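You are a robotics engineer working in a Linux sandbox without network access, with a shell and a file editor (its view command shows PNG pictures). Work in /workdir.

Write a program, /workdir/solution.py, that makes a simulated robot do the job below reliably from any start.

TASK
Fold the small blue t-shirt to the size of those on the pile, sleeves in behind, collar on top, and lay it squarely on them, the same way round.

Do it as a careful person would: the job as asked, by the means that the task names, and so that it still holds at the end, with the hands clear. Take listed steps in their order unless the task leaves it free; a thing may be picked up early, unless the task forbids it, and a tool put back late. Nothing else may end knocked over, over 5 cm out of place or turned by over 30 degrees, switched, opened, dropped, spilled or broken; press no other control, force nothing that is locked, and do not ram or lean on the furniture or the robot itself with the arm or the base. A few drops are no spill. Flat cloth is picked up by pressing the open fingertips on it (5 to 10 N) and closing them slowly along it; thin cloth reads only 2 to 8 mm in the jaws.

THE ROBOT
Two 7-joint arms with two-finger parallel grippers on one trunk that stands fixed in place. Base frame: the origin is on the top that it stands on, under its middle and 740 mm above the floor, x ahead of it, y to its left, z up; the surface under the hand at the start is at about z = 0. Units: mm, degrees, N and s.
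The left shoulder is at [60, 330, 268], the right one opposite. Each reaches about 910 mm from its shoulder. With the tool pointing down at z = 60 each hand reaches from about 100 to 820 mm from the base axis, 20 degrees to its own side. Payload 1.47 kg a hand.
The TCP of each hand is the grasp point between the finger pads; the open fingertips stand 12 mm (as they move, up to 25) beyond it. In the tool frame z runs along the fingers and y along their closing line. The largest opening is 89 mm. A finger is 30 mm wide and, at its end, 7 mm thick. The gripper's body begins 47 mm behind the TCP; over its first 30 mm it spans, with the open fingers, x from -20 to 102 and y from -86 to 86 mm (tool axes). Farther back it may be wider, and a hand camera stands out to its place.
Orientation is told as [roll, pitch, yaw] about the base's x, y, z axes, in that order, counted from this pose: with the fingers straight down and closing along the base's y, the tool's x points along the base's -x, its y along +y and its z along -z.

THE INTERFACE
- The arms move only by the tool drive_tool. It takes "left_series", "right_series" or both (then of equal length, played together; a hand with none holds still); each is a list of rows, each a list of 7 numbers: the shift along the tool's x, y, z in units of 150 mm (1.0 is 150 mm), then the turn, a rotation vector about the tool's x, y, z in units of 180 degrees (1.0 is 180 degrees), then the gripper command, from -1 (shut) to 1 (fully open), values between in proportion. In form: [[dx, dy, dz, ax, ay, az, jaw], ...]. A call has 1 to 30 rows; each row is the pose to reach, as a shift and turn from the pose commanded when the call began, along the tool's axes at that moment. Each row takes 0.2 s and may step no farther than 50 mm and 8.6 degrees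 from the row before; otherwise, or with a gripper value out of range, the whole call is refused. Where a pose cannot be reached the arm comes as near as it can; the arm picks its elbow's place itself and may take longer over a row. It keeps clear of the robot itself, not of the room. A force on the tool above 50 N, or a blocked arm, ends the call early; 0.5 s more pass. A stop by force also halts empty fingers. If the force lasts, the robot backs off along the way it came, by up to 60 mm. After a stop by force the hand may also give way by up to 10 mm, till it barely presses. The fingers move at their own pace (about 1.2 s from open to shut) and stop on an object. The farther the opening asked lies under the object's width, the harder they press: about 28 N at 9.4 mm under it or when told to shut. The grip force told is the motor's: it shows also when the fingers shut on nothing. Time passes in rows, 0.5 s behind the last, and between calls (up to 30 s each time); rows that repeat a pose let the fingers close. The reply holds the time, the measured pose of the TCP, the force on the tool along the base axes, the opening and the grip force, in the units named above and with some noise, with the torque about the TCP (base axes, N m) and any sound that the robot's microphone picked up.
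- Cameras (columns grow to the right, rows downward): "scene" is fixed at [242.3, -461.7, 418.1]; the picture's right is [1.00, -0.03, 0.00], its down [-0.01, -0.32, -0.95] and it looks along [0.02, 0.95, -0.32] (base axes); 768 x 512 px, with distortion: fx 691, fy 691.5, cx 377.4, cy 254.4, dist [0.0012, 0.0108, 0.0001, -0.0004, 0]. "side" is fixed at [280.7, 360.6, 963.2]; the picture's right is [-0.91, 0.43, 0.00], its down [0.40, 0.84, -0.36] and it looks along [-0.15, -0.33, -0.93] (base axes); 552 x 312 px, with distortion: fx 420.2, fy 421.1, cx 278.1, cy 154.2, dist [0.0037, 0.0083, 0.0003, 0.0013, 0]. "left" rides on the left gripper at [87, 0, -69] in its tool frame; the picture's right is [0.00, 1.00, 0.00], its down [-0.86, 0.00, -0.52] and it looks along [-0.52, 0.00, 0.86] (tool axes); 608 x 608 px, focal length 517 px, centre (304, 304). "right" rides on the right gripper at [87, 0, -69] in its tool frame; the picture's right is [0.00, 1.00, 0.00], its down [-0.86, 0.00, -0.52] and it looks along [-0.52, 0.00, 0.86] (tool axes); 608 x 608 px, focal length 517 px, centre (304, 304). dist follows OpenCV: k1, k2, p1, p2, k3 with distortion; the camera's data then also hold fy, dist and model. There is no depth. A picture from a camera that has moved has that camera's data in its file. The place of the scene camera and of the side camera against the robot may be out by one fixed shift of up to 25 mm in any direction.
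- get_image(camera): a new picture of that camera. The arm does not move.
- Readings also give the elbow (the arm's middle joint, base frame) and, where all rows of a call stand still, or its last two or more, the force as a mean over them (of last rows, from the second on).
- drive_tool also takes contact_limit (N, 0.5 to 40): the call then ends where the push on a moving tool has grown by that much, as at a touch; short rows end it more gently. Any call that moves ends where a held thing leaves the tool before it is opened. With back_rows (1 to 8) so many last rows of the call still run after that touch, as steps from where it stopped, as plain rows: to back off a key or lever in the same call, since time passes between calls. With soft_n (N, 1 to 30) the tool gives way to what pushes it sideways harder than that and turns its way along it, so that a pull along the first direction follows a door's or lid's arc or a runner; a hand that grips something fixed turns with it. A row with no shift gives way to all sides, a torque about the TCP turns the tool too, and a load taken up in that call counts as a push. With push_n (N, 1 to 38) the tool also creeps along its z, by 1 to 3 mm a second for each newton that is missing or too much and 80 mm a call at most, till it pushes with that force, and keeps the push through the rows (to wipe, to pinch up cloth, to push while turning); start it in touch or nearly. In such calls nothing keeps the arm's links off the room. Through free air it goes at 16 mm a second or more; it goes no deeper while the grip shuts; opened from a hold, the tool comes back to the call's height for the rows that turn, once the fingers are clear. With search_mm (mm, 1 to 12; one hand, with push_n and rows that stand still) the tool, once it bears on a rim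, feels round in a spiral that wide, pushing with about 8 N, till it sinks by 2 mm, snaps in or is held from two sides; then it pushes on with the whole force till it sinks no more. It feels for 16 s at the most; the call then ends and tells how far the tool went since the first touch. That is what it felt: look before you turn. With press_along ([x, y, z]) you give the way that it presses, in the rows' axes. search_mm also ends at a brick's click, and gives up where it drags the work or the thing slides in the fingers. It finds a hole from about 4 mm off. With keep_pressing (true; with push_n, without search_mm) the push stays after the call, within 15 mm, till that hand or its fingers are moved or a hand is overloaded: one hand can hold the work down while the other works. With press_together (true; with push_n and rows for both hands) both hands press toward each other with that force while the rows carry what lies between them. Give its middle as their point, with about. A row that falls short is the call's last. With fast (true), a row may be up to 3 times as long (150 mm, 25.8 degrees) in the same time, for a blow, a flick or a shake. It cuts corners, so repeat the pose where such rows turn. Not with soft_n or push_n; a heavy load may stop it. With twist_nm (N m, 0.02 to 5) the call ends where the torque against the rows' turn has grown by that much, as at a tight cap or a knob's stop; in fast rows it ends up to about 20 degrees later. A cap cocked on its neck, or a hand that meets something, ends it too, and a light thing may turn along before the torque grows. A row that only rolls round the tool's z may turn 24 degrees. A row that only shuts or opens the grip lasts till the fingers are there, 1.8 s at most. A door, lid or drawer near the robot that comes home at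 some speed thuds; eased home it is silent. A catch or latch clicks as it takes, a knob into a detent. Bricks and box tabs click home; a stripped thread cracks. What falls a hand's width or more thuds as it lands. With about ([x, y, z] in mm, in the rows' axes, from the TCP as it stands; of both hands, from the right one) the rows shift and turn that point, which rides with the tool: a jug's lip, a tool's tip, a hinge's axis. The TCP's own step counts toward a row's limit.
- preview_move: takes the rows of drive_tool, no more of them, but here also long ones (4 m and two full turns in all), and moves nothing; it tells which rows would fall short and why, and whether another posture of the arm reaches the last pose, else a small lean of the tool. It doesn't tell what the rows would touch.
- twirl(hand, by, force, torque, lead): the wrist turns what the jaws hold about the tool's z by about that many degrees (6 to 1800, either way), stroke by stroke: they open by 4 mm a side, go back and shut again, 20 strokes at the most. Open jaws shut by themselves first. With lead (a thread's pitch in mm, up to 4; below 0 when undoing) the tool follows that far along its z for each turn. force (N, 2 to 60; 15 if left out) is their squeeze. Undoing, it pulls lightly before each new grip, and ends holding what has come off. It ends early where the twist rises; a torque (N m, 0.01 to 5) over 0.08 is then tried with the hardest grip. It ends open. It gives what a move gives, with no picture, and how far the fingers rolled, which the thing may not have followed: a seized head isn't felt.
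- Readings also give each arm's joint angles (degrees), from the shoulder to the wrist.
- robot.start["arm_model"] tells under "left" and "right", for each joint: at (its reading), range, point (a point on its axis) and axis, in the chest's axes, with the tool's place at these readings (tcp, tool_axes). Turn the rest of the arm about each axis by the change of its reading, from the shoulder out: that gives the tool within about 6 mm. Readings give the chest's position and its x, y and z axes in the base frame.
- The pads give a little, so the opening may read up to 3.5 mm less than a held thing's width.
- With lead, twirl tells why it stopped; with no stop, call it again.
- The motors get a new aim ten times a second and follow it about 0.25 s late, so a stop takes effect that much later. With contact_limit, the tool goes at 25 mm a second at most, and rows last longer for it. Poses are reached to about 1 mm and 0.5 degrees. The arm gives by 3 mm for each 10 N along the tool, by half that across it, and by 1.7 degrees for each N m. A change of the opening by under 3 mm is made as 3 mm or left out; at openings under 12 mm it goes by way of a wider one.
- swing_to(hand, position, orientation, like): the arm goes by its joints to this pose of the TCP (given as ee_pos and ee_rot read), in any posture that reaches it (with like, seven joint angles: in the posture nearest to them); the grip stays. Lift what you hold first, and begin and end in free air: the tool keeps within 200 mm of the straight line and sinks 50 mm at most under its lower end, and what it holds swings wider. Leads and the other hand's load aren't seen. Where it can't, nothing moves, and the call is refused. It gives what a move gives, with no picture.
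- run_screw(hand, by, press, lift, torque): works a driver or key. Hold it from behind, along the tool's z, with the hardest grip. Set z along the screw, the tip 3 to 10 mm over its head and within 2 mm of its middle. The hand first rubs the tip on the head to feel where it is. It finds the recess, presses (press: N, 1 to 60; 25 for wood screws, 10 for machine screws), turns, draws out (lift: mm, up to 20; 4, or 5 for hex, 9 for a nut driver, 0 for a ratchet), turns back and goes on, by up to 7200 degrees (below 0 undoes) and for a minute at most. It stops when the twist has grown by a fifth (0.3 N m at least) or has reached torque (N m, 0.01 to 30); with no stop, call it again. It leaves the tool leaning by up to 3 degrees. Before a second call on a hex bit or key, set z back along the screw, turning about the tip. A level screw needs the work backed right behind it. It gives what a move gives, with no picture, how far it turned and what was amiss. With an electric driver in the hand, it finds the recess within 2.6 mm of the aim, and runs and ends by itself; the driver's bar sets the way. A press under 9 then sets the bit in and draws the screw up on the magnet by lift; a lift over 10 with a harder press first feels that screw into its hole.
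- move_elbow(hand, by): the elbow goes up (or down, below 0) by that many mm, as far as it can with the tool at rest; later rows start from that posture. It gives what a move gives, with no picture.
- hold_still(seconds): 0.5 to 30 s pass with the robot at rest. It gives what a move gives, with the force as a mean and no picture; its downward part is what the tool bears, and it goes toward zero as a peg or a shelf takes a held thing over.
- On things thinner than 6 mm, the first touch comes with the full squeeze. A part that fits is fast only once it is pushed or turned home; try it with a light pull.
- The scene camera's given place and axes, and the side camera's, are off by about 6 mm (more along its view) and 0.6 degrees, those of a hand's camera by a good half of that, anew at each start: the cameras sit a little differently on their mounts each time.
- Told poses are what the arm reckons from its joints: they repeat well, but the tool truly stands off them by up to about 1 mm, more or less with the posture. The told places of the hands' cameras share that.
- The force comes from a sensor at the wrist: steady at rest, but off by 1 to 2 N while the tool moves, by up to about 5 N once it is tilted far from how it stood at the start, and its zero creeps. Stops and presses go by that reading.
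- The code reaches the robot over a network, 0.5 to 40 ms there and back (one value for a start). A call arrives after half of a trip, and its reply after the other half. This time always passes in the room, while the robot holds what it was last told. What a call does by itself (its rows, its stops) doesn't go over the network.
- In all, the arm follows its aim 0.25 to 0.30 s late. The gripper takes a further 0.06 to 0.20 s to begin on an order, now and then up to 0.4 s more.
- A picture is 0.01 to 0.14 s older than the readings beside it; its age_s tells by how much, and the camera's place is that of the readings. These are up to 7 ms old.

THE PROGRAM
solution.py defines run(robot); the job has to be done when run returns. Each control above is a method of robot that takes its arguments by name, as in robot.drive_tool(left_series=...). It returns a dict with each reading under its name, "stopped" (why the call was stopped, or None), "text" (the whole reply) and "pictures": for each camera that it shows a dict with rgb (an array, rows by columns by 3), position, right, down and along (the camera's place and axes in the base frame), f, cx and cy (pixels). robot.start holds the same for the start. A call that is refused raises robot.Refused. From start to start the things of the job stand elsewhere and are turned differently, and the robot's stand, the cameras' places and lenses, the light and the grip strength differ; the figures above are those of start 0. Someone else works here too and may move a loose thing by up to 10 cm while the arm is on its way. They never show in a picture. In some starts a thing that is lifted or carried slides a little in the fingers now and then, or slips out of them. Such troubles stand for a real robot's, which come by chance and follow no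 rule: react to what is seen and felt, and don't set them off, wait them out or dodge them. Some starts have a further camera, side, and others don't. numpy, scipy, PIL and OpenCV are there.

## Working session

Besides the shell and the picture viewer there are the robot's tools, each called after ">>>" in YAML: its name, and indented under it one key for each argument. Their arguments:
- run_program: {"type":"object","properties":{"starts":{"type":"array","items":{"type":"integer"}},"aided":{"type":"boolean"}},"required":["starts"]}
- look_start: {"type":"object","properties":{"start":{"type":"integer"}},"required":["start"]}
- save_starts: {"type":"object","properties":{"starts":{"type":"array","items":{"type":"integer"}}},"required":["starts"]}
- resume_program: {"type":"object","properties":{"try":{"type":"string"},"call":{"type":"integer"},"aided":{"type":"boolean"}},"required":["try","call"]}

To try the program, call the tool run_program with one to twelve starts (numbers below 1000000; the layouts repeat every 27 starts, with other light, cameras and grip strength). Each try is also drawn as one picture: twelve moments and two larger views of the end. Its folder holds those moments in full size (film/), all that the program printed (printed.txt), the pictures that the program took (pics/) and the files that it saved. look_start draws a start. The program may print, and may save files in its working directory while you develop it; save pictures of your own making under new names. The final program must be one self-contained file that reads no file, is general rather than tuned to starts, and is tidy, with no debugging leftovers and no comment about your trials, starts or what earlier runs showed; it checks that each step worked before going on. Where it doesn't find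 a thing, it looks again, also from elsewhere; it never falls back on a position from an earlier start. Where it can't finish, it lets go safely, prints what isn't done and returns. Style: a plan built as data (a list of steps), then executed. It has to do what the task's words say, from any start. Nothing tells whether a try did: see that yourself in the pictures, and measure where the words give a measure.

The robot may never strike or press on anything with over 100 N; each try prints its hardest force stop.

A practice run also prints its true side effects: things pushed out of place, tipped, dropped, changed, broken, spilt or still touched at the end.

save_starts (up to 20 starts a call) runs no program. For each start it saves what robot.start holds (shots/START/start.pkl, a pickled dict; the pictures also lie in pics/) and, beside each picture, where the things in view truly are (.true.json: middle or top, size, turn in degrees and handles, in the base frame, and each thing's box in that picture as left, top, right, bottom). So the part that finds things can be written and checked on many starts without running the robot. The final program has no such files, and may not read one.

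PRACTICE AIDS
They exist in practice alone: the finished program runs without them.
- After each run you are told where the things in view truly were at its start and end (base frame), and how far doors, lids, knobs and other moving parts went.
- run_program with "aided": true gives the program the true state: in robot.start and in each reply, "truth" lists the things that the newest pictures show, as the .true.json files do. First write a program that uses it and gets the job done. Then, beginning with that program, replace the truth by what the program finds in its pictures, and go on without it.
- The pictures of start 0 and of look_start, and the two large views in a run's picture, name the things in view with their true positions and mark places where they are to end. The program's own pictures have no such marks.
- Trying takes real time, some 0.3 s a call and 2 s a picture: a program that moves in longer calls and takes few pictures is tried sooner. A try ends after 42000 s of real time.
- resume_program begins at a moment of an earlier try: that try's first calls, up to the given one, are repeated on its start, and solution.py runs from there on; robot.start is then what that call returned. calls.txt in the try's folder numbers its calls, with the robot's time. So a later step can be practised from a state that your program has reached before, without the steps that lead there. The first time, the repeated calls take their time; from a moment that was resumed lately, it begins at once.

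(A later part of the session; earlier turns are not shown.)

```bash
cd /workdir && cat top.py plan.py
```

```text
# The table is mapped in square cells; rows run along x and columns along y.

CELL = 2.0
GRID_ORIGIN = np.array([-100.0, -900.0])
GRID_SHAPE = (500, 900)


def cells(xy):
    """Map pixels (column, row) of places on the table."""
    return ((np.asarray(xy, float) - GRID_ORIGIN) / CELL)[..., ::-1]


def places(pixels):
    return np.asarray(pixels, float)[..., ::-1] * CELL + GRID_ORIGIN


GRID = places(np.dstack(np.indices(GRID_SHAPE)[::-1]))


def sample(grid, xy):
    where = np.moveaxis(cells(xy)[..., ::-1], -1, 0)
    return ndimage.map_coordinates(grid, where.reshape(2, -1), order=1, mode="nearest").reshape(where.shape[1:])


def filled(polygon):
    mask = np.zeros(GRID_SHAPE, np.uint8)
    cv2.fillPoly(mask, [np.round(cells(polygon) * 8).astype(np.int32)], 1, shift=3)
    return mask.astype(bool)


def depth_in(mask):
    """Distance to the mask's edge, below zero outside of it."""
    inside, outside = (cv2.distanceTransform(m.astype(np.uint8), cv2.DIST_L2, 5) for m in (mask, ~mask))
    return np.where(mask, inside - 0.5, 0.5 - outside) * CELL


def patches(mask, least):
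    """The connected parts of at least that area, largest first."""
    labels, _ = ndimage.label(mask)
    areas = np.bincount(labels.ravel())[1:] * CELL ** 2
    return [labels == i + 1 for i in np.argsort(-areas) if areas[i] >= least]


class View:
    """A picture as a map of the plane at height z."""

    def __init__(self, picture, z):
        self.picture = picture
        self.eye = np.asarray(picture["position"], float)
        uv = np.clip(project(picture, np.dstack([GRID, np.full(GRID_SHAPE, z)])), -50, 700).astype(np.float32)
        clear = cv2.erode((~FINGERS).astype(np.uint8), disc(2), borderValue=0)
        self.rgb = cv2.remap(picture["rgb"], uv, None, cv2.INTER_LINEAR, borderMode=cv2.BORDER_REPLICATE)
        self.seen = cv2.remap(clear, uv, None, cv2.INTER_NEAREST).astype(bool)
        blue, self.bright = blueness(self.rgb, 0.6)
        wood = blue[self.seen & (blue < -0.08)]
        self.blue = blue - (np.median(wood) if len(wood) else -0.25)
        self.cloth = self.find_cloth()

    def find_cloth(self):
        bluish = (self.blue > 0.25) & (self.bright > 8) & self.seen
        labels, count = ndimage.label(cv2.morphologyEx(bluish.astype(np.uint8), cv2.MORPH_OPEN, disc(1)))
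        index = np.arange(count + 1)
        dyed = ndimage.sum(self.blue > 0.37, labels, index) > np.maximum(150, 0.4 * np.bincount(labels.ravel()))
        dyed[0] = False
        return ndimage.binary_fill_holes(dyed[labels])

    def logo(self, patch):
        """Where the pale print shows on a patch of cloth."""
        inner = depth_in(patch) > 5
        if not inner.any():
            return inner
        pale = (self.bright > 1.3 * np.median(self.bright[patch])) & (self.blue < 0.7 * np.median(self.blue[patch]))
        return cv2.morphologyEx((inner & pale).astype(np.uint8), cv2.MORPH_OPEN, disc(1)).astype(bool)

    def whole(self, patch):
        return not (cv2.dilate(patch.astype(np.uint8), disc(2)).astype(bool) & ~self.seen).any()

    def edges(self):
        shade = np.log(cv2.GaussianBlur(self.rgb.astype(np.float32), (0, 0), 1.3) + 10)
        slope = np.hypot(*np.gradient(shade, axis=(0, 1))).max(2)
        return slope > 0.06

    def creases(self):
        shade = np.log(cv2.GaussianBlur(self.rgb.sum(2).astype(np.float32), (0, 0), 1.2) + 20)
        return np.hypot(*np.gradient(shade)) > 0.05


def outline(mask, spacing=3.0):
    """Evenly spaced points round the largest patch, counter-clockwise."""
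    contours = cv2.findContours(mask.astype(np.uint8), cv2.RETR_EXTERNAL, cv2.CHAIN_APPROX_NONE)[0]
    contour = places(max(contours, key=cv2.contourArea)[:, 0])
    return resample(ndimage.gaussian_filter1d(contour, 1.0, axis=0, mode="wrap"), spacing)


def resample(polygon, spacing):
    if cv2.contourArea(polygon.astype(np.float32), oriented=True) < 0:
        polygon = polygon[::-1]
    ring = np.vstack([polygon, polygon[:1]])
    run = np.r_[0, np.cumsum(np.linalg.norm(np.diff(ring, axis=0), axis=1))]
    at = np.linspace(0, run[-1], int(run[-1] / spacing), endpoint=False)
    return np.stack([np.interp(at, run, ring[:, 0]), np.interp(at, run, ring[:, 1])], 1)


def tips(ring, arm=11, widest=135):
    """The outline's outward corners, sharpest first: (place, inward direction, angle)."""
    a, b = np.roll(ring, arm, 0) - ring, np.roll(ring, -arm, 0) - ring
    angle = np.degrees(np.arctan2(b[:, 0] * a[:, 1] - b[:, 1] * a[:, 0], (a * b).sum(1))) % 360
    sharp = (angle == ndimage.minimum_filter1d(angle, 2 * arm - 3, mode="wrap")) & (angle < widest)
    found = [(ring[i], unit(unit(a[i]) + unit(b[i])), angle[i]) for i in np.flatnonzero(sharp)]
    return sorted(found, key=lambda tip: tip[2])


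def merged(views, layers):
    """Takes each cell from the view that sees it most squarely."""
    distance = [np.where(v.seen, np.linalg.norm(GRID - v.eye[:2], axis=2), 1e6) for v in views]
    return np.choose(np.argmin(distance, axis=0), layers) & (np.min(distance, axis=0) < 1e6)


def bare_top(views, cloth):
    """The table top that lies open round the cloth, and under it."""
    blocked = merged(views, [v.edges() for v in views]) | ~np.any([v.seen for v in views], axis=0)
    blocked &= depth_in(np.any([v.cloth for v in views], axis=0)) < -35
    wide = depth_in(~blocked) > 30
    labels, _ = ndimage.label(wide)
    return depth_in(labels == np.bincount(labels[cloth & wide]).argmax()) > -30


# An arm is a chain of balls: column, upper arm, forearm, wrist, gripper, camera and fingers.

COLUMN = np.array([[0.0, 0.0, -210.0], [0.0, 0.0, -110.0], [0.0, 0.0, 0.0]])
HAND_BALLS = np.array([[0, 0, -247], [0, 0, -170], [0, 0, -100], [0, 40, -60], [0, -40, -60], [80, 0, -75], [0, 0, 0]], float)
RADII = np.array([62, 55, 72, 65, 65, 65, 55, 50, 52, 48, 45, 45, 30, 30, 28, 22], float)
MAST = np.array([[0.0, 0.0, 40.0], [0.0, 0.0, 110.0], [-40.0, 0.0, 250.0], [-60.0, 0.0, 400.0]])
TRUNK = np.vstack([BASES["left"] + COLUMN, BASES["right"] + COLUMN, MAST])
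TRUNK_RADII = np.array([78, 72, 72] * 2 + [55] * 4, float)
FINGERTIP = 24.0
AMPLE = 25.0
PARTED, BRUSH = 30.0, 36.0
LEANS = np.vstack([[0, 0]] + [size * toward(np.arange(0, 360, 45)) for size in (13, 27, 42)])
MORE_LEANS = np.vstack([[0, 0]] + [size * toward(np.arange(0, 360, 30)) for size in (10, 20, 31, 43, 55, 67, 78)])


def arm_balls(hand, poses):
    """Middles of the balls, and the distance from the shoulder to the wrist."""
    axes, shoulder = axes_of(poses), BASES[hand]
    lower = poses[..., None, :3] + HAND_BALLS @ np.swapaxes(axes, -1, -2)
    z, reach = axes[..., 2], lower[..., 0, :] - shoulder
    reach = reach - 76 * unit(reach - z * (reach * z).sum(-1, keepdims=True))
    span, line = norm(reach), unit(reach)
    along = np.clip((span ** 2 + 298 ** 2 - 351 ** 2) / (2 * span + 1e-6), -297, 297)[..., None]
    elbow = along * line + np.sqrt(298 ** 2 - along ** 2) * unit([0, 0, 1] - line * line[..., 2:])
    links = [elbow * t for t in (0.35, 0.7, 1)] + [elbow + (reach - elbow) * t for t in (0.33, 0.66, 1)]
    column = np.broadcast_to(COLUMN, lower.shape[:-2] + COLUMN.shape)
    return np.concatenate([shoulder + column, shoulder + np.stack(links, -2), lower], -2), span


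def gap(a, a_radii, b, b_radii):
    squared = (a * a).sum(-1)[..., None] + (b * b).sum(-1)[..., None, :] - 2 * a @ np.swapaxes(b, -1, -2)
    return (np.sqrt(np.maximum(squared, 0)) - a_radii[:, None] - b_radii).min((-1, -2))


def shared(*paths):
    """The ways of sharing one or two paths out to the hands."""
    return [dict(zip(hands, paths)) for hands in permutations(HANDS, len(paths))]


class Room:
    """Where the table top is free, and how well the arms fit over it."""

    def __init__(self, top, pile, pile_height):
        rows = np.flatnonzero(top.sum(1) > 100)
        self.wall = GRID[rows[-1], 0, 0] + 10
        self.free = depth_in(top & ~pile)
        self.off_pile, self.pile_height = -depth_in(pile), pile_height
        self.clear_of_tall = depth_in(top | (GRID[..., 0] < self.wall - 170)) + 10

    def ease(self, hand, poses):
        """Room to spare for one arm, in mm, and its balls."""
        balls, span = arm_balls(hand, poses)
        lower, radii = balls[..., 8:, :], RADII[8:]
        xy, z = lower[..., :2], lower[..., 2]
        things = [np.maximum(sample(self.free, xy) + 8, z - 55), np.maximum(sample(self.clear_of_tall, xy), z - 220),
                  self.wall - 10 - lower[..., 0], np.maximum(sample(self.off_pile, xy), z - self.pile_height) - 6]
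        limits = [636 - span, 0.4 * (span - 140), 3 * (np.min(things, axis=0) - radii).min(-1), 3 * (z - radii - 15)[..., :-1].min(-1),
                  gap(lower, radii, TRUNK, TRUNK_RADII)]
        return np.min(limits, axis=0), balls

    def ease_of_both(self, poses):
        (left, left_balls), (right, right_balls) = (self.ease(hand, poses[hand]) for hand in HANDS)
        return np.minimum(np.minimum(left, right), gap(left_balls, RADII, right_balls, RADII))

    def ease_along(self, paths):
        """The least room to spare on the way through these poses."""
        poses = {h: np.vstack([np.linspace(a, b, 8) for a, b in zip(path, path[1:])]) for h, path in paths.items()}
        return (self.ease_of_both(poses) if len(poses) == 2 else self.ease(*next(iter(poses.items())))[0]).min()

    def windings(self, hand, paths):
        """The spins that a hand may begin its path with, half a turn apart; the one that suits wrist and camera comes first."""
        path = np.array(paths[hand])
        out = bearing(hand, path)

        def trouble(spins):
            camera = path[:, :2] + 90 * toward(spins)
            crowded = max(150 - norm(camera[:, None] - TRUNK[[0, 3, 6], :2]).min(), camera[:, 0].max() + 60 - self.wall, 0)
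            if len(paths) == 2:
                crowded += max(300 - norm(camera - np.array(paths[OTHER[hand]])[:, :2]).min(), 0) / 3
            return max(np.abs(spins - out).max() - 160, 0) + 0.3 * crowded + 0.02 * np.abs(spins - out).max()
        either = [min((path[:, 3] + 360 * k + half for k in range(-2, 3)), key=trouble) for half in (0, 180)]
        return [spins[0] for spins in sorted(either, key=trouble)]

    def fit(self, paths, spins=None, pinch=True, leans=LEANS, twisting=0.0):
        """Turns paths of the fingertips into paths of the hands, leaned as far as they need to be.

        At a pinch, the first point, both fingers have to stand level; twisting is the price of a degree of lean along the
        pinched fold at the end. Returns the room to spare and the paths."""
        options, ease, balls, strain = {}, {}, {}, 0
        for hand, path in paths.items():
            path = np.array(path)
            first = spins[hand] if spins else self.windings(hand, paths)[0]
            wanted, out = path[:, 3] + 180 * np.round((first - path[0, 3]) / 180), bearing(hand, path)
            path[:, 3] = np.clip(wanted, out - 162, out + 162)
            strain = max(strain, np.abs(wanted - path[:, 3]).max())
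            poses = np.repeat(path[:, None], len(leans), 1)
            poses[..., 4:6] += leans
            if pinch:
                poses[0, :, 4:6] = path[0, 4:6] + np.linspace(-30, 30, len(leans))[:, None] * toward(path[0, 3])
            axes = axes_of(poses)
            poses[..., :3] -= FINGERTIP * axes[..., 2]
            poses[..., 2] += 15 * np.abs(axes[..., 2, 0]) + (7 + poses[..., 6] / 2) * np.abs(axes[..., 2, 1])
            options[hand] = poses
            ease[hand], balls[hand] = self.ease(hand, poses)
        cost = {h: 0.25 * norm(options[h][..., 4:6] - np.array(paths[h])[:, None, 4:6]) for h in paths}
        for hand in paths:
            cost[hand][0] *= 2 if pinch else 1
            cost[hand][-2:] += twisting * np.abs(leans @ toward(paths[hand][-1][3]))
        if len(paths) == 2:
            spare = np.minimum(np.minimum(ease["left"][:, :, None], ease["right"][:, None]),
                               gap(balls["left"][:, :, None], RADII, balls["right"][:, None], RADII))
            merit = np.minimum(spare, AMPLE) - cost["left"][:, :, None] - cost["right"][:, None]
            picks = dict(zip(HANDS, np.divmod(merit.reshape(len(merit), -1).argmax(1), len(leans))))
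        else:
            (hand,) = paths
            merit = np.minimum(ease[hand], AMPLE) - cost[hand]
            picks = {hand: merit.argmax(1)}
        fitted = {h: [poses[i] for poses, i in zip(options[h], picks[h])] for h in paths}
        worst = min(merit.reshape(len(merit), -1).max(1).min(), self.ease_along(fitted) + 8)
        crossing = max(r[1] - l[1] for l, r in zip(paths["left"], paths["right"])) if len(paths) == 2 else 0
        return worst - max(strain - 10, 0) - 0.2 * max(crossing - 100, 0), fitted

    def best_fit(self, *paths):
        """Fits one or two fingertip paths to the hands that they suit better."""
        return max((self.fit(share) for share in shared(*paths)), key=lambda fitted: fitted[0])

    def ways(self, shares, **options):
        """All fits of these shares of the work, with each hand turned either way round; the roomiest comes first."""
        ways = []
        for paths in shares:
            windings = {hand: self.windings(hand, paths) for hand in paths}
            for picks in product((0, 1), repeat=len(paths)):
                spare, fitted = self.fit(paths, {h: windings[h][pick] for h, pick in zip(paths, picks)}, **options)
                ways.append((spare - 3 * sum(picks), fitted))
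        return sorted(ways, key=lambda way: -way[0])

    def site(self, footprint, merit, angle, near):
        """The frame, turned about by angle and not far from near, where the footprint lies free and merit(frame) is best."""
        centres, middle = np.array(list(product(range(120, 740, 30), range(-420, 560, 30))), float), footprint.mean(0)

        def framed(q):
            return Frame(q[:2], q[2]).shifted(-middle)

        def worth(q):
            parts = np.r_[min(sample(self.free, framed(q).to_table(footprint)).min() + 10, AMPLE), merit(framed(q))]
            return parts.min() + 0.3 * parts.mean() - 0.06 * abs(q[2] - angle) - 0.03 * max(norm(q[:2] - near) - 250, 0)

        ranked, scatter = [], np.random.default_rng(0)
        for turn in angle + np.arange(-60, 61, 12):
            spread = centres[:, None] + Frame((0, 0), turn).to_table(footprint - middle)
            far = np.max([norm(centres - BASES[hand][:2]) for hand in HANDS], axis=0)
            crowded = np.maximum(135 - norm(spread[:, :, None] - TRUNK[[0, 3, 6], :2]).min((1, 2)), 0)
            rough = np.minimum(sample(self.free, spread).min(1), AMPLE) - 0.5 * crowded - 0.15 * np.abs(far - 480)
            seeds = []
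            for centre in centres[np.argsort(-rough)[:100]]:
                if len(seeds) < 9 and all(norm(centre - seed[:2]) > 55 for seed in seeds):
                    seeds.append(np.r_[centre, turn])
            ranked += [(worth(seed), seed) for seed in seeds]
        for kept, trials, size in ((20, 10, 20), (40, 10, 24), (16, 24, 12), (6, 36, 7), (2, 36, 4)):
            ranked.sort(key=lambda entry: -entry[0])
            for i, _ in product(range(kept), range(trials)):
                if max(entry[0] for entry in ranked) < 22:
                    q = ranked[i][1] + size * scatter.normal(size=3) * [1, 1, 0.3]
                    ranked[i] = max(ranked[i], (worth(q), q), key=lambda entry: entry[0])
        return framed(max(ranked, key=lambda entry: entry[0])[1])


class Frame:
    """Axes on the table: u across a shirt, to the left, and v down from its collar, which points along angle."""

    def __init__(self, origin, angle):
        self.origin, self.angle = np.asarray(origin, float), float(angle)
        self.axes = np.array([toward(self.angle + 90), -toward(self.angle)])

    def to_table(self, uv):
        return self.origin + np.asarray(uv, float) @ self.axes

    def from_table(self, xy):
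        return (np.asarray(xy, float) - self.origin) @ self.axes.T

    def turned_about(self, uv, angle):
        pivot = self.to_table(uv)
        return Frame(pivot + turned(self.origin - pivot, angle), self.angle + angle)

    def shifted(self, uv):
        return Frame(self.to_table(uv), self.angle)

    def path(self, points, ridge, brush=BRUSH):
        """Fingertip path through (u, v, z) points; ridge is the way of the pinched fold, from the collar's.

        Letting go takes one more point: the parted fingers brush on over the edge that they held."""
        points = np.array(points, float)
        path = [pose(self.to_table(p[:2]), p[2], self.angle + ridge) for p in points]
        if brush:
            path[-1][6] = PARTED
            path.append(changed(path[-1], xy=path[-1][:2] + brush * unit(path[-1][:2] - path[-2][:2])))
        return path
```

```bash
cd /workdir && cat folds.py dev.py
```

```text
# The shirt lying flat, as (u, v) points from the middle of its collar round one side to the hem.

HALF_WIDTH, LENGTH = 155.0, 440.0
HALF_SHAPE = np.array([[0, 12], [22, 9], [41, 0], [58, 16], [145, 57], [245, 110], [194, 199], [HALF_WIDTH, 186], [HALF_WIDTH, LENGTH]])
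SHAPE = np.vstack([HALF_SHAPE, HALF_SHAPE[:0:-1] * [-1, 1]])
FOOTPRINT = np.vstack([resample(SHAPE * [0.94, 1], 40), [(u, v) for u in (-70, 70) for v in (100, 220, 340)]])
CUFF = np.array([228.0, 140.0])
BITE = 28.0
JAWS = 42.0
INSET = BITE - JAWS / 2
LOOP = 13.0
TAPER = 12.0
SHOULDER = np.array([152.0, 60.0])
PRINT_DOWN = 143.0
HEM_GRIP = 2 * HALF_WIDTH - 42
SPACING, HEM_SPACING, HEM_SLANT = 116.0, 104.0, 8.0
FOLD_BITE, FOLD_JAWS = 32.0, 50.0


class Lay:
    """Lays the hanging shirt out: both hands go down and back, so that it trails out flat on a site."""

    def __init__(self, site, by_hem=True):
        self.frame = site if by_hem else site.turned_about((0, LENGTH / 2), 180)
        self.hang = LENGTH - BITE - (0 if by_hem else 50)
        self.left = 1 if abs(wrap(self.frame.angle)) < 90 else -1

    def paths(self, width):
        course = ((-35, self.hang + 55), (-22, self.hang + 8), (0.5 * self.hang, 0.46 * self.hang), (self.hang - 12, 9))
        return {h: self.frame.path([(self.left * SIDE[h] * width / 2, v, z) for v, z in course], 90) for h in HANDS}

    def lift(self, left, right):
        """Lifts two grips, whose spins point into the cloth, to hang over the frame, each turned to face the other."""
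        line, width = heading(left - right), norm((left - right)[:2])
        swing = wrap(self.frame.angle + 90 * self.left - 90) - wrap(line - 90)
        middle, above = (left + right)[:2] / 2, self.frame.to_table((0, 170))
        paths = {}
        for hand, grip in zip(HANDS, (left, right)):
            facing = wrap(line + 90 + 90 * SIDE[hand] - grip[3])
            paths[hand] = [pose(middle + t * (above - middle) + SIDE[hand] * width / 2 * toward(line + t * swing), z,
                                grip[3] + t * (swing + facing)) for t, z in ((0, 0), (0.15, 120), (0.6, 290), (1, self.hang + 50))]
        return paths

    def ways(self, room, left, right):
        """Fits the lift and the lay together."""
        lift, lay = self.lift(left, right), self.paths(HEM_GRIP)
        return room.ways([{h: lift[h] + [changed(p, spin=lift[h][-1][3]) for p in lay[h]] for h in HANDS}])

    def held(self, edge):
        """Whether an edge lies where the hands let go."""
        return self.frame.from_table(np.mean(edge, axis=0))[1] > self.hang - 90


def cuff_path(frame, side, cuff):
    """Draws a sleeve out flat by its cuff, which lies at (u, v) with u counted outward."""
    bite = np.clip(cuff[0] - HALF_WIDTH - 2, 15, BITE)
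    v = np.clip(CUFF[1] - 14, cuff[1] - 22, cuff[1] + 3)
    start = cuff[0] - bite + JAWS / 2
    end = max(CUFF[0] + 2 - bite - 0.6 * max(v - 135, 0), start - 2)
    course = [(start, cuff[1], 0), (start - 8, cuff[1], 13), (end, v, 13)]
    return frame.path(np.array(course) * [side, 1, 1], 0, brush=14)


def sleeve_path(frame, side, crease, cuff):
    """Turns a sleeve over onto the back, about the line at crease."""
    reach, v, end = cuff[0] - BITE - crease, cuff[1], max(cuff[1], min(cuff[1] + 25, CUFF[1] - 10))
    course = [(cuff[0] - INSET, v, 0), (crease + reach - 3, v, 0.3 * reach), (crease + 0.38 * reach, (v + end) / 2, 0.86 * reach),
              (crease - 0.25 * reach, end, 0.76 * reach), (crease - reach + LOOP, end, 16)]
    return frame.path(np.array(course) * [side, 1, 1], 0)


def corner_path(frame, side, crease, corner):
    """Turns a corner of the hem over onto the back."""
    v, end = corner[1] - 20, 2 * (crease - TAPER) - (corner[0] - BITE) + LOOP
    taut = v + np.clip(LENGTH - corner[1], 0, 20)
    course = [(corner[0] - INSET, v, 0), (corner[0] - BITE, v, 18), (0.6 * corner[0] + 0.4 * end - 5, taut, 42),
              (0.3 * corner[0] + 0.7 * end - 5, taut, 38), (end, taut, 14)]
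    return frame.path(np.array(course) * [side, 1, 1], 0)


def side_paths(frame, side, crease, cuff, corner):
    """The paths for a side's sleeve and for its corner; the later ones take hold farther in, where there may be more room."""
    return ([sleeve_path(frame, side, crease, cuff - (inset, 0)) for inset in (0, 28)],
            [corner_path(frame, side, crease, corner - inset) for inset in ((0, 0), (0, 25), (24, 0))])


def hem_paths(frame, grips, length, shift=0.0):
    """Carries the hem, taken at two (u, v), over to the shoulders and by shift to the left, folding the shirt to that length.

    The hands stand close together, so they do not cross, and they lean apart."""
    paths, end = [], 2 * length - LENGTH + BITE + LOOP
    for (u, hem), inward in zip(grips, (-1, 1)):
        arm = (hem - BITE - end) / 2
        crease = end + arm
        course = [(u, hem - INSET, 0), (u, crease + 0.8 * arm, 0.35 * arm), (u + shift / 2, crease + 0.2 * arm, 0.75 * arm),
                  (u + shift, crease - 0.4 * arm, 0.65 * arm), (u + shift, end, 24)]
        paths.append([changed(p, lean=inward * HEM_SLANT * frame.axes[0]) for p in frame.path(course, 90)])
    return dict(zip(HANDS, sorted(paths, key=lambda path: -path[0][1])))


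def hem_merit(room, frame):
    paths = hem_paths(frame, [(HEM_SPACING / 2, LENGTH), (-HEM_SPACING / 2, LENGTH)], 212)
    return room.fit({hand: [path[0], path[2], path[5]] for hand, path in paths.items()})[0] - 5


def folding_merit(room, frame):
    """The room that the arms have for the three folds in this frame."""
    merits = [hem_merit(room, frame)]
    for side in (1, -1):
        paths = sleeve_path(frame, side, 92, CUFF)[::4], corner_path(frame, side, 92, (HALF_WIDTH, LENGTH))[::4]
        together = room.best_fit(*paths)[0]
        merits.append(together if together > 0 else max(together, min(min(room.best_fit(path)[0] for path in paths) - 15, 0)))
    return merits


def side_merit(room, frame, side):
    """The room for turning that side over if need be by one hand, first the corner and then the sleeve."""
    parts = side_paths(frame, side, 92, CUFF, np.array([HALF_WIDTH, LENGTH]))
    return min(max(room.best_fit(path)[0] - 4 * rank for rank, path in enumerate(paths)) for paths in parts)


def site_merit(room, frame):
    paths = {hand: path[::2] for hand, path in Lay(frame).paths(HEM_GRIP).items()}
    return [min(room.fit(paths, pinch=False)[0] + 8, AMPLE), *folding_merit(room, frame)]


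class Packet:
    """The folded shirt on the table, in a frame that runs down its middle."""

    def __init__(self, patch, frame):
        rough = Profile(patch, frame)
        self.frame, self.width = frame.shifted((rough.middle(), 0)), sum(rough.chest())
        self.profile = Profile(patch, self.frame)
        self.length = np.median(self.profile.bottom(np.arange(-60, 61, 10)))
        self.fullness = patch.sum() * CELL ** 2 / (self.width * self.length)
        self.overhang = overhang(patch, self.frame, self.width, self.length)

    def grip(self, u):
        """The v at which a hand stands to pinch the fold."""
        return self.profile.bottom(u) - FOLD_BITE + FOLD_JAWS / 2

    def lift(self, frame, u):
        """The path that takes the packet, lying in this frame, by its fold at u and lifts it until it hangs."""
        hang = self.length - FOLD_BITE
        return frame.path([(u, self.grip(u), 0), (u, 0.8 * hang, 0.7 * hang), (u, 0.7 * hang, hang + 125)], 90, brush=0)

    def turns(self, room, angle):
        """Ways for one hand to draw the packet round by the middle of its fold, until its collar points about that way.

        Each is the fingertip's path and the frame in which it ends; the best comes first."""
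        turns, grip = [], self.grip(0)
        corners = [(u * self.width / 2, v * self.length) for u in (-1, 1) for v in (0, 0.5, 1)]
        full = (angle - self.frame.angle) % 360
        pulls = [(0, 0), *product((70, 140, 210), (0, 2, 4, 6))]
        for turn, (pull, when) in product((full, full - 25, full - 335, full - 360), pulls):
            frames = [self.frame, self.frame.shifted((0, 5))]
            for k in range(8):
                frames += [frames[-1].shifted((0, pull))] * bool(pull and k == when)
                frames.append(frames[-1].turned_about((0, grip - 140), turn / 8))
            path = [pose(f.to_table((0, grip)), 12 * (i > 0), f.angle + 90) for i, f in enumerate(frames)]
            path += frames[-1].path([(0, grip, 12), (0, grip + 30, 10)], 90)[1:]
            frames.append(frames[-1].shifted((0, 30)))
            lying = min(sample(room.free, f.to_table(corners)).min() for f in frames[2:])
            if lying > -40:
                taking = room.fit({h: self.lift(frames[-1].shifted((0, 20)), -SIDE[h] * SPACING / 2)[:2] for h in HANDS})[0]
                parts = [room.best_fit(path)[0], min(lying + 5, AMPLE), taking]
                merit = min(parts) + 0.3 * np.mean(parts) - 0.01 * (pull + abs(turn)) - 0.1 * abs(wrap(frames[-1].angle - angle))
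                turns.append((merit, path, frames[-1]))
        return [entry[1:] for entry in sorted(turns, key=lambda entry: -entry[0])]

    def transfer(self, pile, hand, slant, short):
        """The path that hangs the packet by its fold and trails it over the pile, ending short of its place.

        All the way the fingers point by slant toward the other hand."""
        u = SIDE[hand] * max(self.width - 54, SPACING) / 2
        z, hang = pile.height + 12, self.length - FOLD_BITE
        start, end = -35 + min(short, 30), (pile.length + self.length) / 2 - 30 - short
        take = self.lift(self.frame, -u)
        course = [(start, z + hang + 53), (start + 12, z + hang - 14 - min(short, 50)), (0.48 * end, z + 0.62 * (hang - short)), (end, z + 20)]
        give = pile.frame.path([(u, v, height) for v, height in course], 90)
        path = take + [changed(p, spin=take[0][3] + wrap(pile.frame.angle - self.frame.angle - 180)) for p in give]
        return [changed(p, lean=SIDE[hand] * slant * toward(p[3])) for p in path]


def overhang(patch, frame, width, length):
    """How far the patch stands out over a rectangle that has its collar at the frame."""
    return (np.abs(frame.from_table(outline(patch)) - (0, length / 2)) - (width / 2, length / 2)).max()


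def edge_grips(patch, first, second):
    """Grips just inside of an edge's two corners, their spins pointing along it."""
    along, depth = unit(second - first), depth_in(patch)
    inward = turned(along, 90)
    grips = []
    for corner, way in ((first, along), (second, -along)):
        for offset in range(21, 50, 4):
            line = corner + offset * way + np.arange(-25, 40)[:, None] * inward
            edge = line[np.argmax(sample(depth, line) > 0)]
            if sample(depth, edge + BITE * inward) > 12:
                break
        grips.append(pose(edge + INSET * inward, 0, heading(way)))
    return grips


def straight_edges(ring):
    """Edges of the outline that could be the hem, likeliest first: (doubt, first end, second end)."""
    index = cKDTree(ring).query([tip[0] for tip in tips(ring, widest=145)])[1]
    edges = []
    for first, last in permutations(index, 2):
        run = np.roll(ring, -first, 0)[:(last - first) % len(ring) + 1]
        length, along = norm(run[-1] - run[0]), unit(run[-1] - run[0])
        if not 250 < length < 350 or len(run) * 3 > 1.15 * length:
            continue
        s, off = ((run[6:-6] - run[0]) @ np.array([along, turned(along, 90)]).T).T
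        curve = np.polyval(np.polyfit(s, off, 2), s)
        legs = ring[first - 22] - run[0], ring[(last + 22) % len(ring)] - run[-1]
        slants = [wrap(heading(leg) - heading(along) - 90) for leg in legs]
        doubt = abs(length - 2 * HALF_WIDTH + 8) / 16 + (off - curve).std() / 1.2 + np.ptp(curve) / 15 + np.abs(slants).sum() / 50
        edges.append((doubt, run[0], run[-1]))
    return sorted((edge for edge in edges if edge[0] < 5.5), key=lambda edge: edge[0])


def end_corners(ring, way):
    """The two corners at that end of the outline, counter-clockwise."""
    def merit(pair):
        (a, _, a_angle), (b, _, b_angle) = pair
        return (a + b) @ way / 2 - 0.5 * abs((b - a) @ turned(way, 90) - 2 * HALF_WIDTH + 15) - 0.15 * (a_angle + b_angle)
    first, second = max(permutations(tips(ring, widest=150), 2), key=merit)
    return first[0], second[0]


def nearest_corners(ring, frame, corner):
    """The places of the outline next to a flat shirt's corner and its mirror image, counter-clockwise, and how far off they lie."""
    corners = frame.to_table([corner, corner * [-1, 1]])
    gaps, index = cKDTree(ring).query(corners if corner[1] > LENGTH / 2 else corners[::-1])
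    return tuple(ring[index]), gaps.sum()


class Profile:
    """The edges of a patch of cloth in a shirt's frame."""

    ACROSS, DOWN = np.arange(-300, 301, 2.0), np.arange(-80, 541, 2.0)

    def __init__(self, patch, frame):
        self.frame = frame
        uv = np.dstack(np.meshgrid(self.ACROSS, self.DOWN))
        self.inside = sample(patch.astype(np.float32), frame.to_table(uv)) > 0.5

    def side(self, side, v):
        """How far out that side lies at these v."""
        return np.interp(v, self.DOWN, np.where(self.inside, side * self.ACROSS, -300).max(1) + 1)

    def chest(self):
        """How far out the folded sides lie on the left and on the right."""
        return [np.median(self.side(side, np.arange(60, 190, 10))) for side in (1, -1)]

    def middle(self):
        left, right = self.chest()
        return (left - right) / 2

    def cuff(self, side):
        """Where to take that side's cuff, a little below its upper corner, with u counted outward."""
        v = np.arange(50, 216, 2.0)
        out = self.side(side, v)
        if out.max() < HALF_WIDTH + 22:
            return np.array([self.side(side, 130), 130])
        upper = v[np.argmax(np.where(out > HALF_WIDTH + 20, out - 0.6 * v, -np.inf))]
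        return np.array([self.side(side, upper + 26), upper + 26])

    def top(self, u):
        return np.interp(u, self.ACROSS, np.where(self.inside, self.DOWN[:, None], 540).min(0) - 1)

    def bottom(self, u):
        return np.interp(u, self.ACROSS, np.where(self.inside, self.DOWN[:, None], -80).max(0) + 1)


def shoulder_line(u):
    return np.interp(np.abs(u), *HALF_SHAPE[:5].T)


def settled(patch, frame, sides, span=(230, 400)):
    """The frame that fits the collar and the straight sides; sides tells their u, or None where they are folded in."""
    depth = depth_in(patch)
    u, v = np.linspace(-80, 80, 21), np.linspace(*span, 12)
    collar = np.c_[u, shoulder_line(u)]
    free = [side for side, at in sides.items() if at is None]
    profile = Profile(patch, frame)

    def misfit(q):
        at = {**sides, **dict(zip(free, q[3:]))}
        points = np.vstack([collar] + [np.c_[side * (at[side] - (side in free) * TAPER * v / LENGTH), v] for side in at])
        moved = Frame(frame.origin + q[:2], frame.angle + q[2] / 4)
        return sample(depth, moved.to_table(points))
    start = np.r_[0, 0, 0, [np.median(profile.side(side, v)) for side in free]]
    q = least_squares(misfit, start, loss="soft_l1", f_scale=3.0,
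                      jac=lambda q: np.stack([misfit(q + e) - misfit(q - e) for e in np.eye(len(q))], 1) / 2).x
    return Frame(frame.origin + q[:2], frame.angle + q[2] / 4)


def settled_by_chest(patch, frame):
    return settled(patch, frame, {1: None, -1: None}, (60, 190))


def best_match(patch, expected=None):
    """The frame in which most of the patch's outline follows that of a flat shirt, and the share that does.

    Where two fit about equally well, the one whose collar points the expected way is taken."""
    home = Frame((600, 0), 0)
    depth = depth_in(filled(home.to_table(SHAPE)))
    sleeves = filled(home.to_table([(-270, 50), (270, 50), (230, 225), (-230, 225)]))
    reward = np.exp(-(depth / 10) ** 2) - np.clip(-depth / 30 - 0.4, 0, 1) * np.where(sleeves, 0.3, 1.5)
    ring, middle = outline(patch, 10.0), GRID[patch].mean(0)
    middles = np.array(list(product(range(-84, 85, 12), range(140, 321, 12))))
    matches = []
    for angle in range(-180, 180, 4):
        scores = sample(reward, home.to_table(Frame(middle, angle).from_table(ring) + middles[:, None])).mean(1)
        matches.append((scores.max(), Frame(middle, angle).shifted(-middles[scores.argmax()])))
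    share, frame = max(matches, key=lambda m: m[0] + 0.07 * (expected is not None and abs(wrap(m[1].angle - expected)) < 25))
    return frame, share


def lying_open(patch, frame):
    """The frame, refined, and how far the patch is from a shirt spread out in it (1 is just fit to fold)."""
    frame = settled(patch, frame, {1: HALF_WIDTH, -1: HALF_WIDTH})
    profile = Profile(patch, frame)
    u, v = np.linspace(-80, 80, 21), np.linspace(240, 390, 16)
    sides = np.abs([profile.side(side, v) - HALF_WIDTH for side in (1, -1)])
    collar = np.abs(profile.top(u) - shoulder_line(u))
    hem = np.abs(profile.bottom(1.4 * u) - LENGTH)
    return frame, max(sides.mean() / 9, sides.max() / 25, collar.mean() / 9, hem.max() / 25)


import pickle, time, sys, traceback, builtins
np.set_printoptions(precision=1, suppress=True, linewidth=220)
_LOG = open('log.txt', 'w')
def print(*a, **k):
    _LOG.write(' '.join(map(str, a)) + '\n'); _LOG.flush()
class Spy:
    def __init__(s, robot):
        s.r = robot; s.start = robot.start; s.Refused = robot.Refused; s.t0 = time.time(); s.n = 0; s.last = robot.start; s.truth = robot.start.get('truth')
    def caller(s):
        f = sys._getframe(2)
        while f.f_code.co_name in ('go', 'picture', 'move', 'call', '<listcomp>', '<dictcomp>', 'carry', 'look', 'look_at_whole'): f = f.f_back
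        return f.f_code.co_name
    def shirt(s):
        for t in s.truth or []:
            if t['name'].startswith('small'): return t
    def __getattr__(s, name):
        def call(**k):
            tag = s.caller(); rep = getattr(s.r, name)(**k)
            if name == 'preview_move': return rep
            s.n += 1; s.truth = rep.get('truth') or s.truth
            if name == 'get_image':
                P = rep['pictures'][k['camera']]
                P2 = dict(P, truth=rep.get('truth'), state={a: b for a, b in s.last.items() if a[:4] in ('left', 'righ')})
                pickle.dump(P2, open(f'v_{s.n:03d}_{tag}_{k["camera"]}.pkl', 'wb'))
                print(f'#{s.n} pic {tag} {k["camera"]}'); return rep
            L = s.last = rep; r = lambda v: '[' + ' '.join(f'{x:.0f}' for x in v) + ']'
            rows = len(k.get('left_series') or k.get('right_series') or [])
            print(f"#{s.n} [{time.time()-s.t0:.0f}s t={L['time_s']:.1f}] {tag} n={rows}", *[f"{h[0]}:{r(L[h+'_ee_pos'][:2])[:-1]} {L[h+'_ee_pos'][2]}] {r(L[h+'_ee_rot'])} F{L[h+'_ft_force']} o{L[h+'_opening']} g{L[h+'_gripper_force']}" for h in HANDS if h + '_series' in k or name != 'drive_tool'])
            if L['stopped']: print('    STOP', L['stopped'][:150])
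            for line in L['text'].split('\n'):
                if 'out of reach' in line or 'sound' in line or 'heard' in line: print('    NOTE', line[:220])
            t = s.shirt()
            if t and rep.get('truth'): print('      T', *[r(p) for p in t['own_corners'] + [t['neck']]], t['lies_open'], t['top_z'], 'q', r(L['left_joint angles']), r(L['right_joint angles']))
            return rep
        return call
_run = run
LAYOUT = {(292, 147): 0, (250, -51): 1, (351, -131): 2, (343, 5): 3, (369, -155): 4, (401, 285): 5, (298, 57): 6, (333, 174): 7, (296, 68): 8, (403, 135): 9, (346, -134): 10, (419, 197): 11, (313, -3): 12, (337, 72): 13, (309, 172): 14, (162, 74): 15, (298, 129): 16, (383, -79): 17, (321, 2): 18, (357, 3): 19, (444, 148): 20, (300, -40): 21, (327, 69): 22, (338, 233): 23, (325, 50): 24, (323, -122): 25, (345, 76): 26}
VAR = {}
def run(robot):
    try:
        T = robot.start.get('truth'); k = T and LAYOUT.get(tuple(int(x) for x in T[0]['centre'][:2]))
        VAR.update(globals().get('VARIANTS', {}).get(k, {})); print('LAYOUT', k, VAR)
        _run(Spy(robot))
    except BaseException:
        print('CRASH', traceback.format_exc()); builtins.print(traceback.format_exc()[-300:])

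def _report(self):
    p = Profile(self.patch, self.frame); v = np.array([50, 100, 150, 200, 260, 320, 380, 420]); u = np.arange(-80, 81, 20)
    print('FRAME', self.frame.origin, round(self.frame.angle, 1), 'L', p.side(1, v), 'R', p.side(-1, v), 'top', p.top(u), 'bottom', p.bottom(u))
Job.report = _report
```

```bash
cd /workdir && cat tmp/t5.py tmp/rm.py fake.py tmp/f1.py tmp/f3.py; cat fin.py
```

```text
"""Offline dry run with a drawn shirt that follows the steps."""
import os,sys,time; sys.path.insert(0,'/workdir')
exec(open('/workdir/tmp/p1.py').read().split("if __name__")[0])
os.chdir('/workdir/tmp')
from fake import Fake
exec(open('/workdir/solution.py').read())
J={}
_init=Job.__init__
def init(self,r): _init(self,r); J['j']=self; J['stage']=0
Job.__init__=init
_pd=Job.put_down
def pd(self,*a):
    f=sys._getframe(1); n=f.f_code.co_name; _pd(self,*a); k=J['stage']
    if n=='lay_out': J['lay']=f.f_locals['lay']; J['stage']=min(k+1,2)
    if n=='fold_side': J['stage']=3 if f.f_locals['side']>0 else 4
    if n in('fold_hem','turn_round'): J['stage']=5; J['packet']=self.frame
    if n=='stack': J['stage']=7
Job.put_down=pd
src=pickle.load(open('/workdir/runs/007_start24/v_003_run_left.pkl','rb')); sv=View(src,8); heap=outline(min(patches(sv.cloth,9000),key=lambda p:norm(GRID[p].mean(0)-[325,50])))-[325,50]
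s1=pickle.load(open('/workdir/runs/007_start24/v_015_look_left.pkl','rb')); laid=Frame((260+417,113),0).from_table(outline(patches(View(s1,5).cloth,9000)[0]))
def draw(st):
    room,pf,T=truth_room(st); w=WALL.get(st,782); yb=YB[st]; c=np.array(T['own_corners'])[:,:2]; ang=heading(np.array(T['neck'][:2])-T['centre'][:2])-80.5
    def pics(s,P,h):
        im=np.full((608,608,3),(190,165,115),np.uint8)
        def poly(pts,z,col): cv2.fillPoly(im,[np.clip(project(P,np.c_[pts,np.full(len(pts),z)]),-3000,3000).astype(np.int32)],col)
        poly(rect((w-306,yb),250,200,0),30,(120,90,40)); poly(rect((w,0),20,3000,0),0,(20,20,20)); poly(rect((w-61,yb+10),100,160,0),0,(250,250,250))
        B=(55,70,110); k=J["stage"]; f=J["lay"].frame if k else None; f=J['packet'] if k==5 else f
        circ=np.array([0,143])+32*toward(np.arange(0,360,20))
        for z in(0,30,62): poly(pf.to_table([(94,0),(94,229),(-94,229),(-94,0)]),z,B)
        poly(pf.to_table(circ),62,(220,220,215))
        if k==0: poly(turned(heap,ang)+T['centre'][:2],8,B)
        elif k==1: poly(f.to_table(laid),4,B)
        elif k<6:
            S=resample(SHAPE,4)
            if k>=3: S[:,0]=np.minimum(S[:,0],90-12*S[:,1]/445)
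            if k>=4: S[:,0]=np.maximum(S[:,0],-90+12*S[:,1]/445)
            if k>=5: S[:,1]=np.minimum(S[:,1],215)
            poly(f.to_table(S),4,B)
        return im
    return pics
for st in map(int,sys.argv[1:]):
    F=Fake(st,draw(st)); t=time.time(); _LOG=open(f'log{st}.txt','w'); VAR.clear(); VARIANTS.clear(); VAR.update(eval(os.environ.get("V","{}"))); run(F); _LOG.flush()
    L=open(f'log{st}.txt').read().split('\n'); builtins.print(st,f"cpu {time.time()-t:.0f} sim {F.st['time_s']:.0f}",' '.join(l.split()[0][:1]+':'+(l.split()[-1][:5] if l[:3]=='LAY' else l[8:] if l[:4]=='SETB' else l.split()[1]) for l in L if l[:4] in('LAY ','FIT ','SETB','NOWA','CRAS','FINA')),[l for l in L if l[:4]=='SITE'])
"""helpers: rebuild the Job (room, pile) of a run from its pickles"""
import sys,glob,pickle,time,os
for f in ('base','top','plan','folds','job'): exec(open(f'/workdir/{f}.py').read())
VAR={}
np.set_printoptions(precision=1, suppress=True, linewidth=220)
def load(run,st,pat): return [pickle.load(open(f,'rb')) for f in sorted(glob.glob(f'/workdir/runs/{run}_start{st}/v_{pat}'))]
def job_of(run,st):
    views=[View(P,0) for P in load(run,st,'*survey*')[:3]]
    cloth = np.any([v.cloth for v in views], axis=0) & np.all([v.cloth | ~v.seen for v in views], axis=0)
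    j=Job.__new__(Job); j.top=bare_top(views,cloth); j.sites={}; j.misses=0
    l=[x for x in open(f'/workdir/runs/{run}_start{st}/log.txt') if x.startswith('PILE')][0]; m=list(map(float,re.findall(r'-?[\d.]+',l)))
    p=Pile.__new__(Pile); p.middle=np.array(m[:2]); p.width,p.length,p.height=m[3:6]; p.frame=Frame(p.middle+toward(m[2])*p.length/2,m[2])
    j.take_pile(p); return j
"""Kinematic stand-in for the robot: checks rows and reach offline; pictures come from a callback."""
import pickle, json, glob, numpy as np, cv2
from scipy.spatial.transform import Rotation as Rot
R0=np.diag([-1.,1,-1])
class Fake:
    class Refused(Exception): pass
    def __init__(s, start, pics=None):
        s.start=pickle.load(open(f'/workdir/shots/{start}/start.pkl','rb'))
        s.start['truth']=json.load(open(f'/workdir/shots/{start}/pics/000_scene.true.json'))['things']
        s.st={k:v for k,v in s.start.items() if k not in('pictures','arm_model')}; s.st['text']=''; s.pics=pics
        s.p={h:np.array(s.st[h+'_ee_pos']) for h in('left','right')}; s.R={h:Rot.from_euler('xyz',s.st[h+'_ee_rot'],degrees=True).as_matrix()@R0 for h in s.p}
        s.trace=[]
    def drive_tool(s,left_series=None,right_series=None,**k):
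        f=3 if k.get('fast') else 1
        if left_series and right_series: assert len(left_series)==len(right_series)
        n=len(left_series or right_series); assert 1<=n<=30
        if k.get('contact_limit'): left_series=left_series[:3]; right_series=right_series[:3]; n=len(left_series)
        s.st['stopped']='touch' if k.get('contact_limit') else None
        tr=[{h:(s.p[h],s.R[h]) for h in s.p} for _ in range(n)]
        for h,rows in(('left',left_series),('right',right_series)):
            if not rows: continue
            a=np.array(rows); prev=np.zeros(7)
            for i,r in enumerate(a):
                assert np.linalg.norm(r[:3]-prev[:3])*150<=50*f, 'step'
                assert np.degrees((Rot.from_rotvec(prev[3:6]*np.pi).inv()*Rot.from_rotvec(r[3:6]*np.pi)).magnitude())<=8.6*f,'turn'
                assert -1<=r[6]<=1; prev=r
                tr[i][h]=(s.p[h]+s.R[h]@r[:3]*150,s.R[h]@Rot.from_rotvec(r[3:6]*np.pi).as_matrix())
            s.p[h],s.R[h]=tr[-1][h]
            if k.get('push_n') and s.p[h][2]<60: s.p[h]=np.r_[s.p[h][:2],26.]
            s.st[h+'_ee_pos']=s.p[h].round(1).tolist(); s.st[h+'_ee_rot']=Rot.from_matrix(s.R[h]@R0).as_euler('xyz',degrees=True).tolist()
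            s.st[h+'_opening']=max(3.,(a[-1,6]+1)*44.5); m=1 if h=='left' else -1; s.sp=getattr(s,'sp',{}); b=np.degrees(np.arctan2(s.p[h][1]-330*m,s.p[h][0]-60)); q=s.sp.get(h,None)
            if q is None: q=np.degrees(np.arctan2(s.start[h+'_ee_pos'][1]-330*m,s.start[h+'_ee_pos'][0]-60))+m*s.start[h+'_joint angles'][6]
            for t in tr: y=np.degrees(np.arctan2(t[h][1][1,1],t[h][1][0,1]))+90; q+=(y-q+180)%360-180
            s.sp[h]=q; s.st[h+'_joint angles']=[0]*6+[m*(q-b)]
        s.trace+=tr; s.st['time_s']+=0.5+0.2*n
        return dict(s.st)
    def preview_move(s,**k): return {'text':'ok'}
    def swing_to(s,**k): return dict(s.st)
    def hold_still(s,seconds): return dict(s.st)
    def camera(s,h):
        R=s.R[h]; return dict(position=s.p[h]+R@[87,0,-69],right=R[:,1],down=R@[-.8564,0,-.5164],along=R@[-.5164,0,.8564],f=516.9,cx=304.,cy=304.)
    def get_image(s,camera):
        if camera in s.p: P=s.camera(camera); P['rgb']=s.pics(s,P,camera)
        else: P=s.start['pictures'][camera]
        return dict(s.st,pictures={camera:P})
import sys,glob,pickle,os
sys.path.insert(0,'/workdir')
src=''.join(open('/workdir/'+f).read() for f in('base.py','top.py','plan.py','folds.py','job.py')); exec(src)
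np.set_printoptions(precision=1,suppress=True,linewidth=200)
def samples():
    for d in sorted(glob.glob('/workdir/runs/0[1-3][0-9]_start*/')):
        if d[14:17]<'014': continue
        fs=sorted(glob.glob(d+'v_*settle_[lr]*'))
        if not fs or not os.path.exists(d+'log.txt'): continue
        l=[x for x in open(d+'log.txt') if x.startswith('PILE')][0]; m=re.findall(r'-?[\d.]+',l); h=float(m[5])
        f0=[f for f in sorted(glob.glob(d+'v_*find_pile*')) if os.path.basename(f)<os.path.basename(fs[0])][-1]
        v=View(pickle.load(open(f0,'rb')),h); p=min(patches(v.cloth,6000),key=lambda p:norm(GRID[p].mean(0)-[float(m[0]),float(m[1])]))
        pile=Pile(v,p,h)
        if abs(wrap(pile.frame.angle-float(m[2])))>20: continue
        yield d[14:17]+':'+d.split('start')[1][:-1],pile,v,p,pickle.load(open(fs[-1],'rb'))
if __name__=='__main__':
    pickle.dump([(n,pile.__dict__|{'frame':(pile.frame.origin,pile.frame.angle)},v.picture,P) for n,pile,v,p,P in samples()],open('/workdir/tmp/finals.pkl','wb'))
    print([s[0] for s in pickle.load(open('/workdir/tmp/finals.pkl','rb'))])
exec(open('/workdir/tmp/f2.py').read().split("if __name__")[0])
for n,pile,P0,P in load():
    z=pile.height+25; view=View(P,z); patch=min(patches(view.cloth,6000),key=lambda p:norm(GRID[p].mean(0)-pile.middle))
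    v0=View(P0,pile.height); p0=min(patches(v0.cloth,6000),key=lambda p:norm(GRID[p].mean(0)-pile.middle)); pile=Pile(v0,p0,pile.height)
    s=Pile(view,patch,z); print(n,end=' ')
    if s.logo is None: print('no logo'); continue
    print('    ->',pile.fault(view,patch,s.print,pile.frame.from_table(s.logo)-(0,143)))
"""fin.py RUN starts: every picture of the shirt on the pile, in the pile's frame"""
import sys,glob,pickle
from stg import *
run=sys.argv[1]; rows=[]
for st in sys.argv[2:]:
    d=f'/workdir/runs/{run}_start{st}/'
    f=sorted(glob.glob(d+'v_*settle_[lr]*')+glob.glob(d+'v_*check_pile_[lr]*'))
    if not f: continue
    l=[x for x in open(d+'log.txt') if x.startswith('PILE')][0]; m=re.findall(r'-?[\d.]+',l); c=np.array([float(m[0]),float(m[1])]); ang=float(m[2])
    for ff in f:
        P=pickle.load(open(ff,'rb')); s=1.0
        im=crop(P,c+toward(ang)*25,(190,150),s,80,ang)
        H,W=im.shape[:2]; H+=50*s
        for a,b,col in((229/2,189/2,(255,0,0)),(229/2+25,189/2+25,(255,128,0))): cv2.rectangle(im,(int(W/2-b*s),int(H/2-a*s)),(int(W/2+b*s),int(H/2+a*s)),col,1)
        cv2.putText(im,st+' '+ff.split('/')[-1][2:5],(4,16),0,0.6,(255,0,0),2); rows.append(im)
while len(rows)%6: rows.append(rows[0]*0)
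cv2.imwrite('/workdir/tmp/s.png',np.vstack([np.hstack(rows[i:i+6]) for i in range(0,len(rows),6)])[...,::-1])
```

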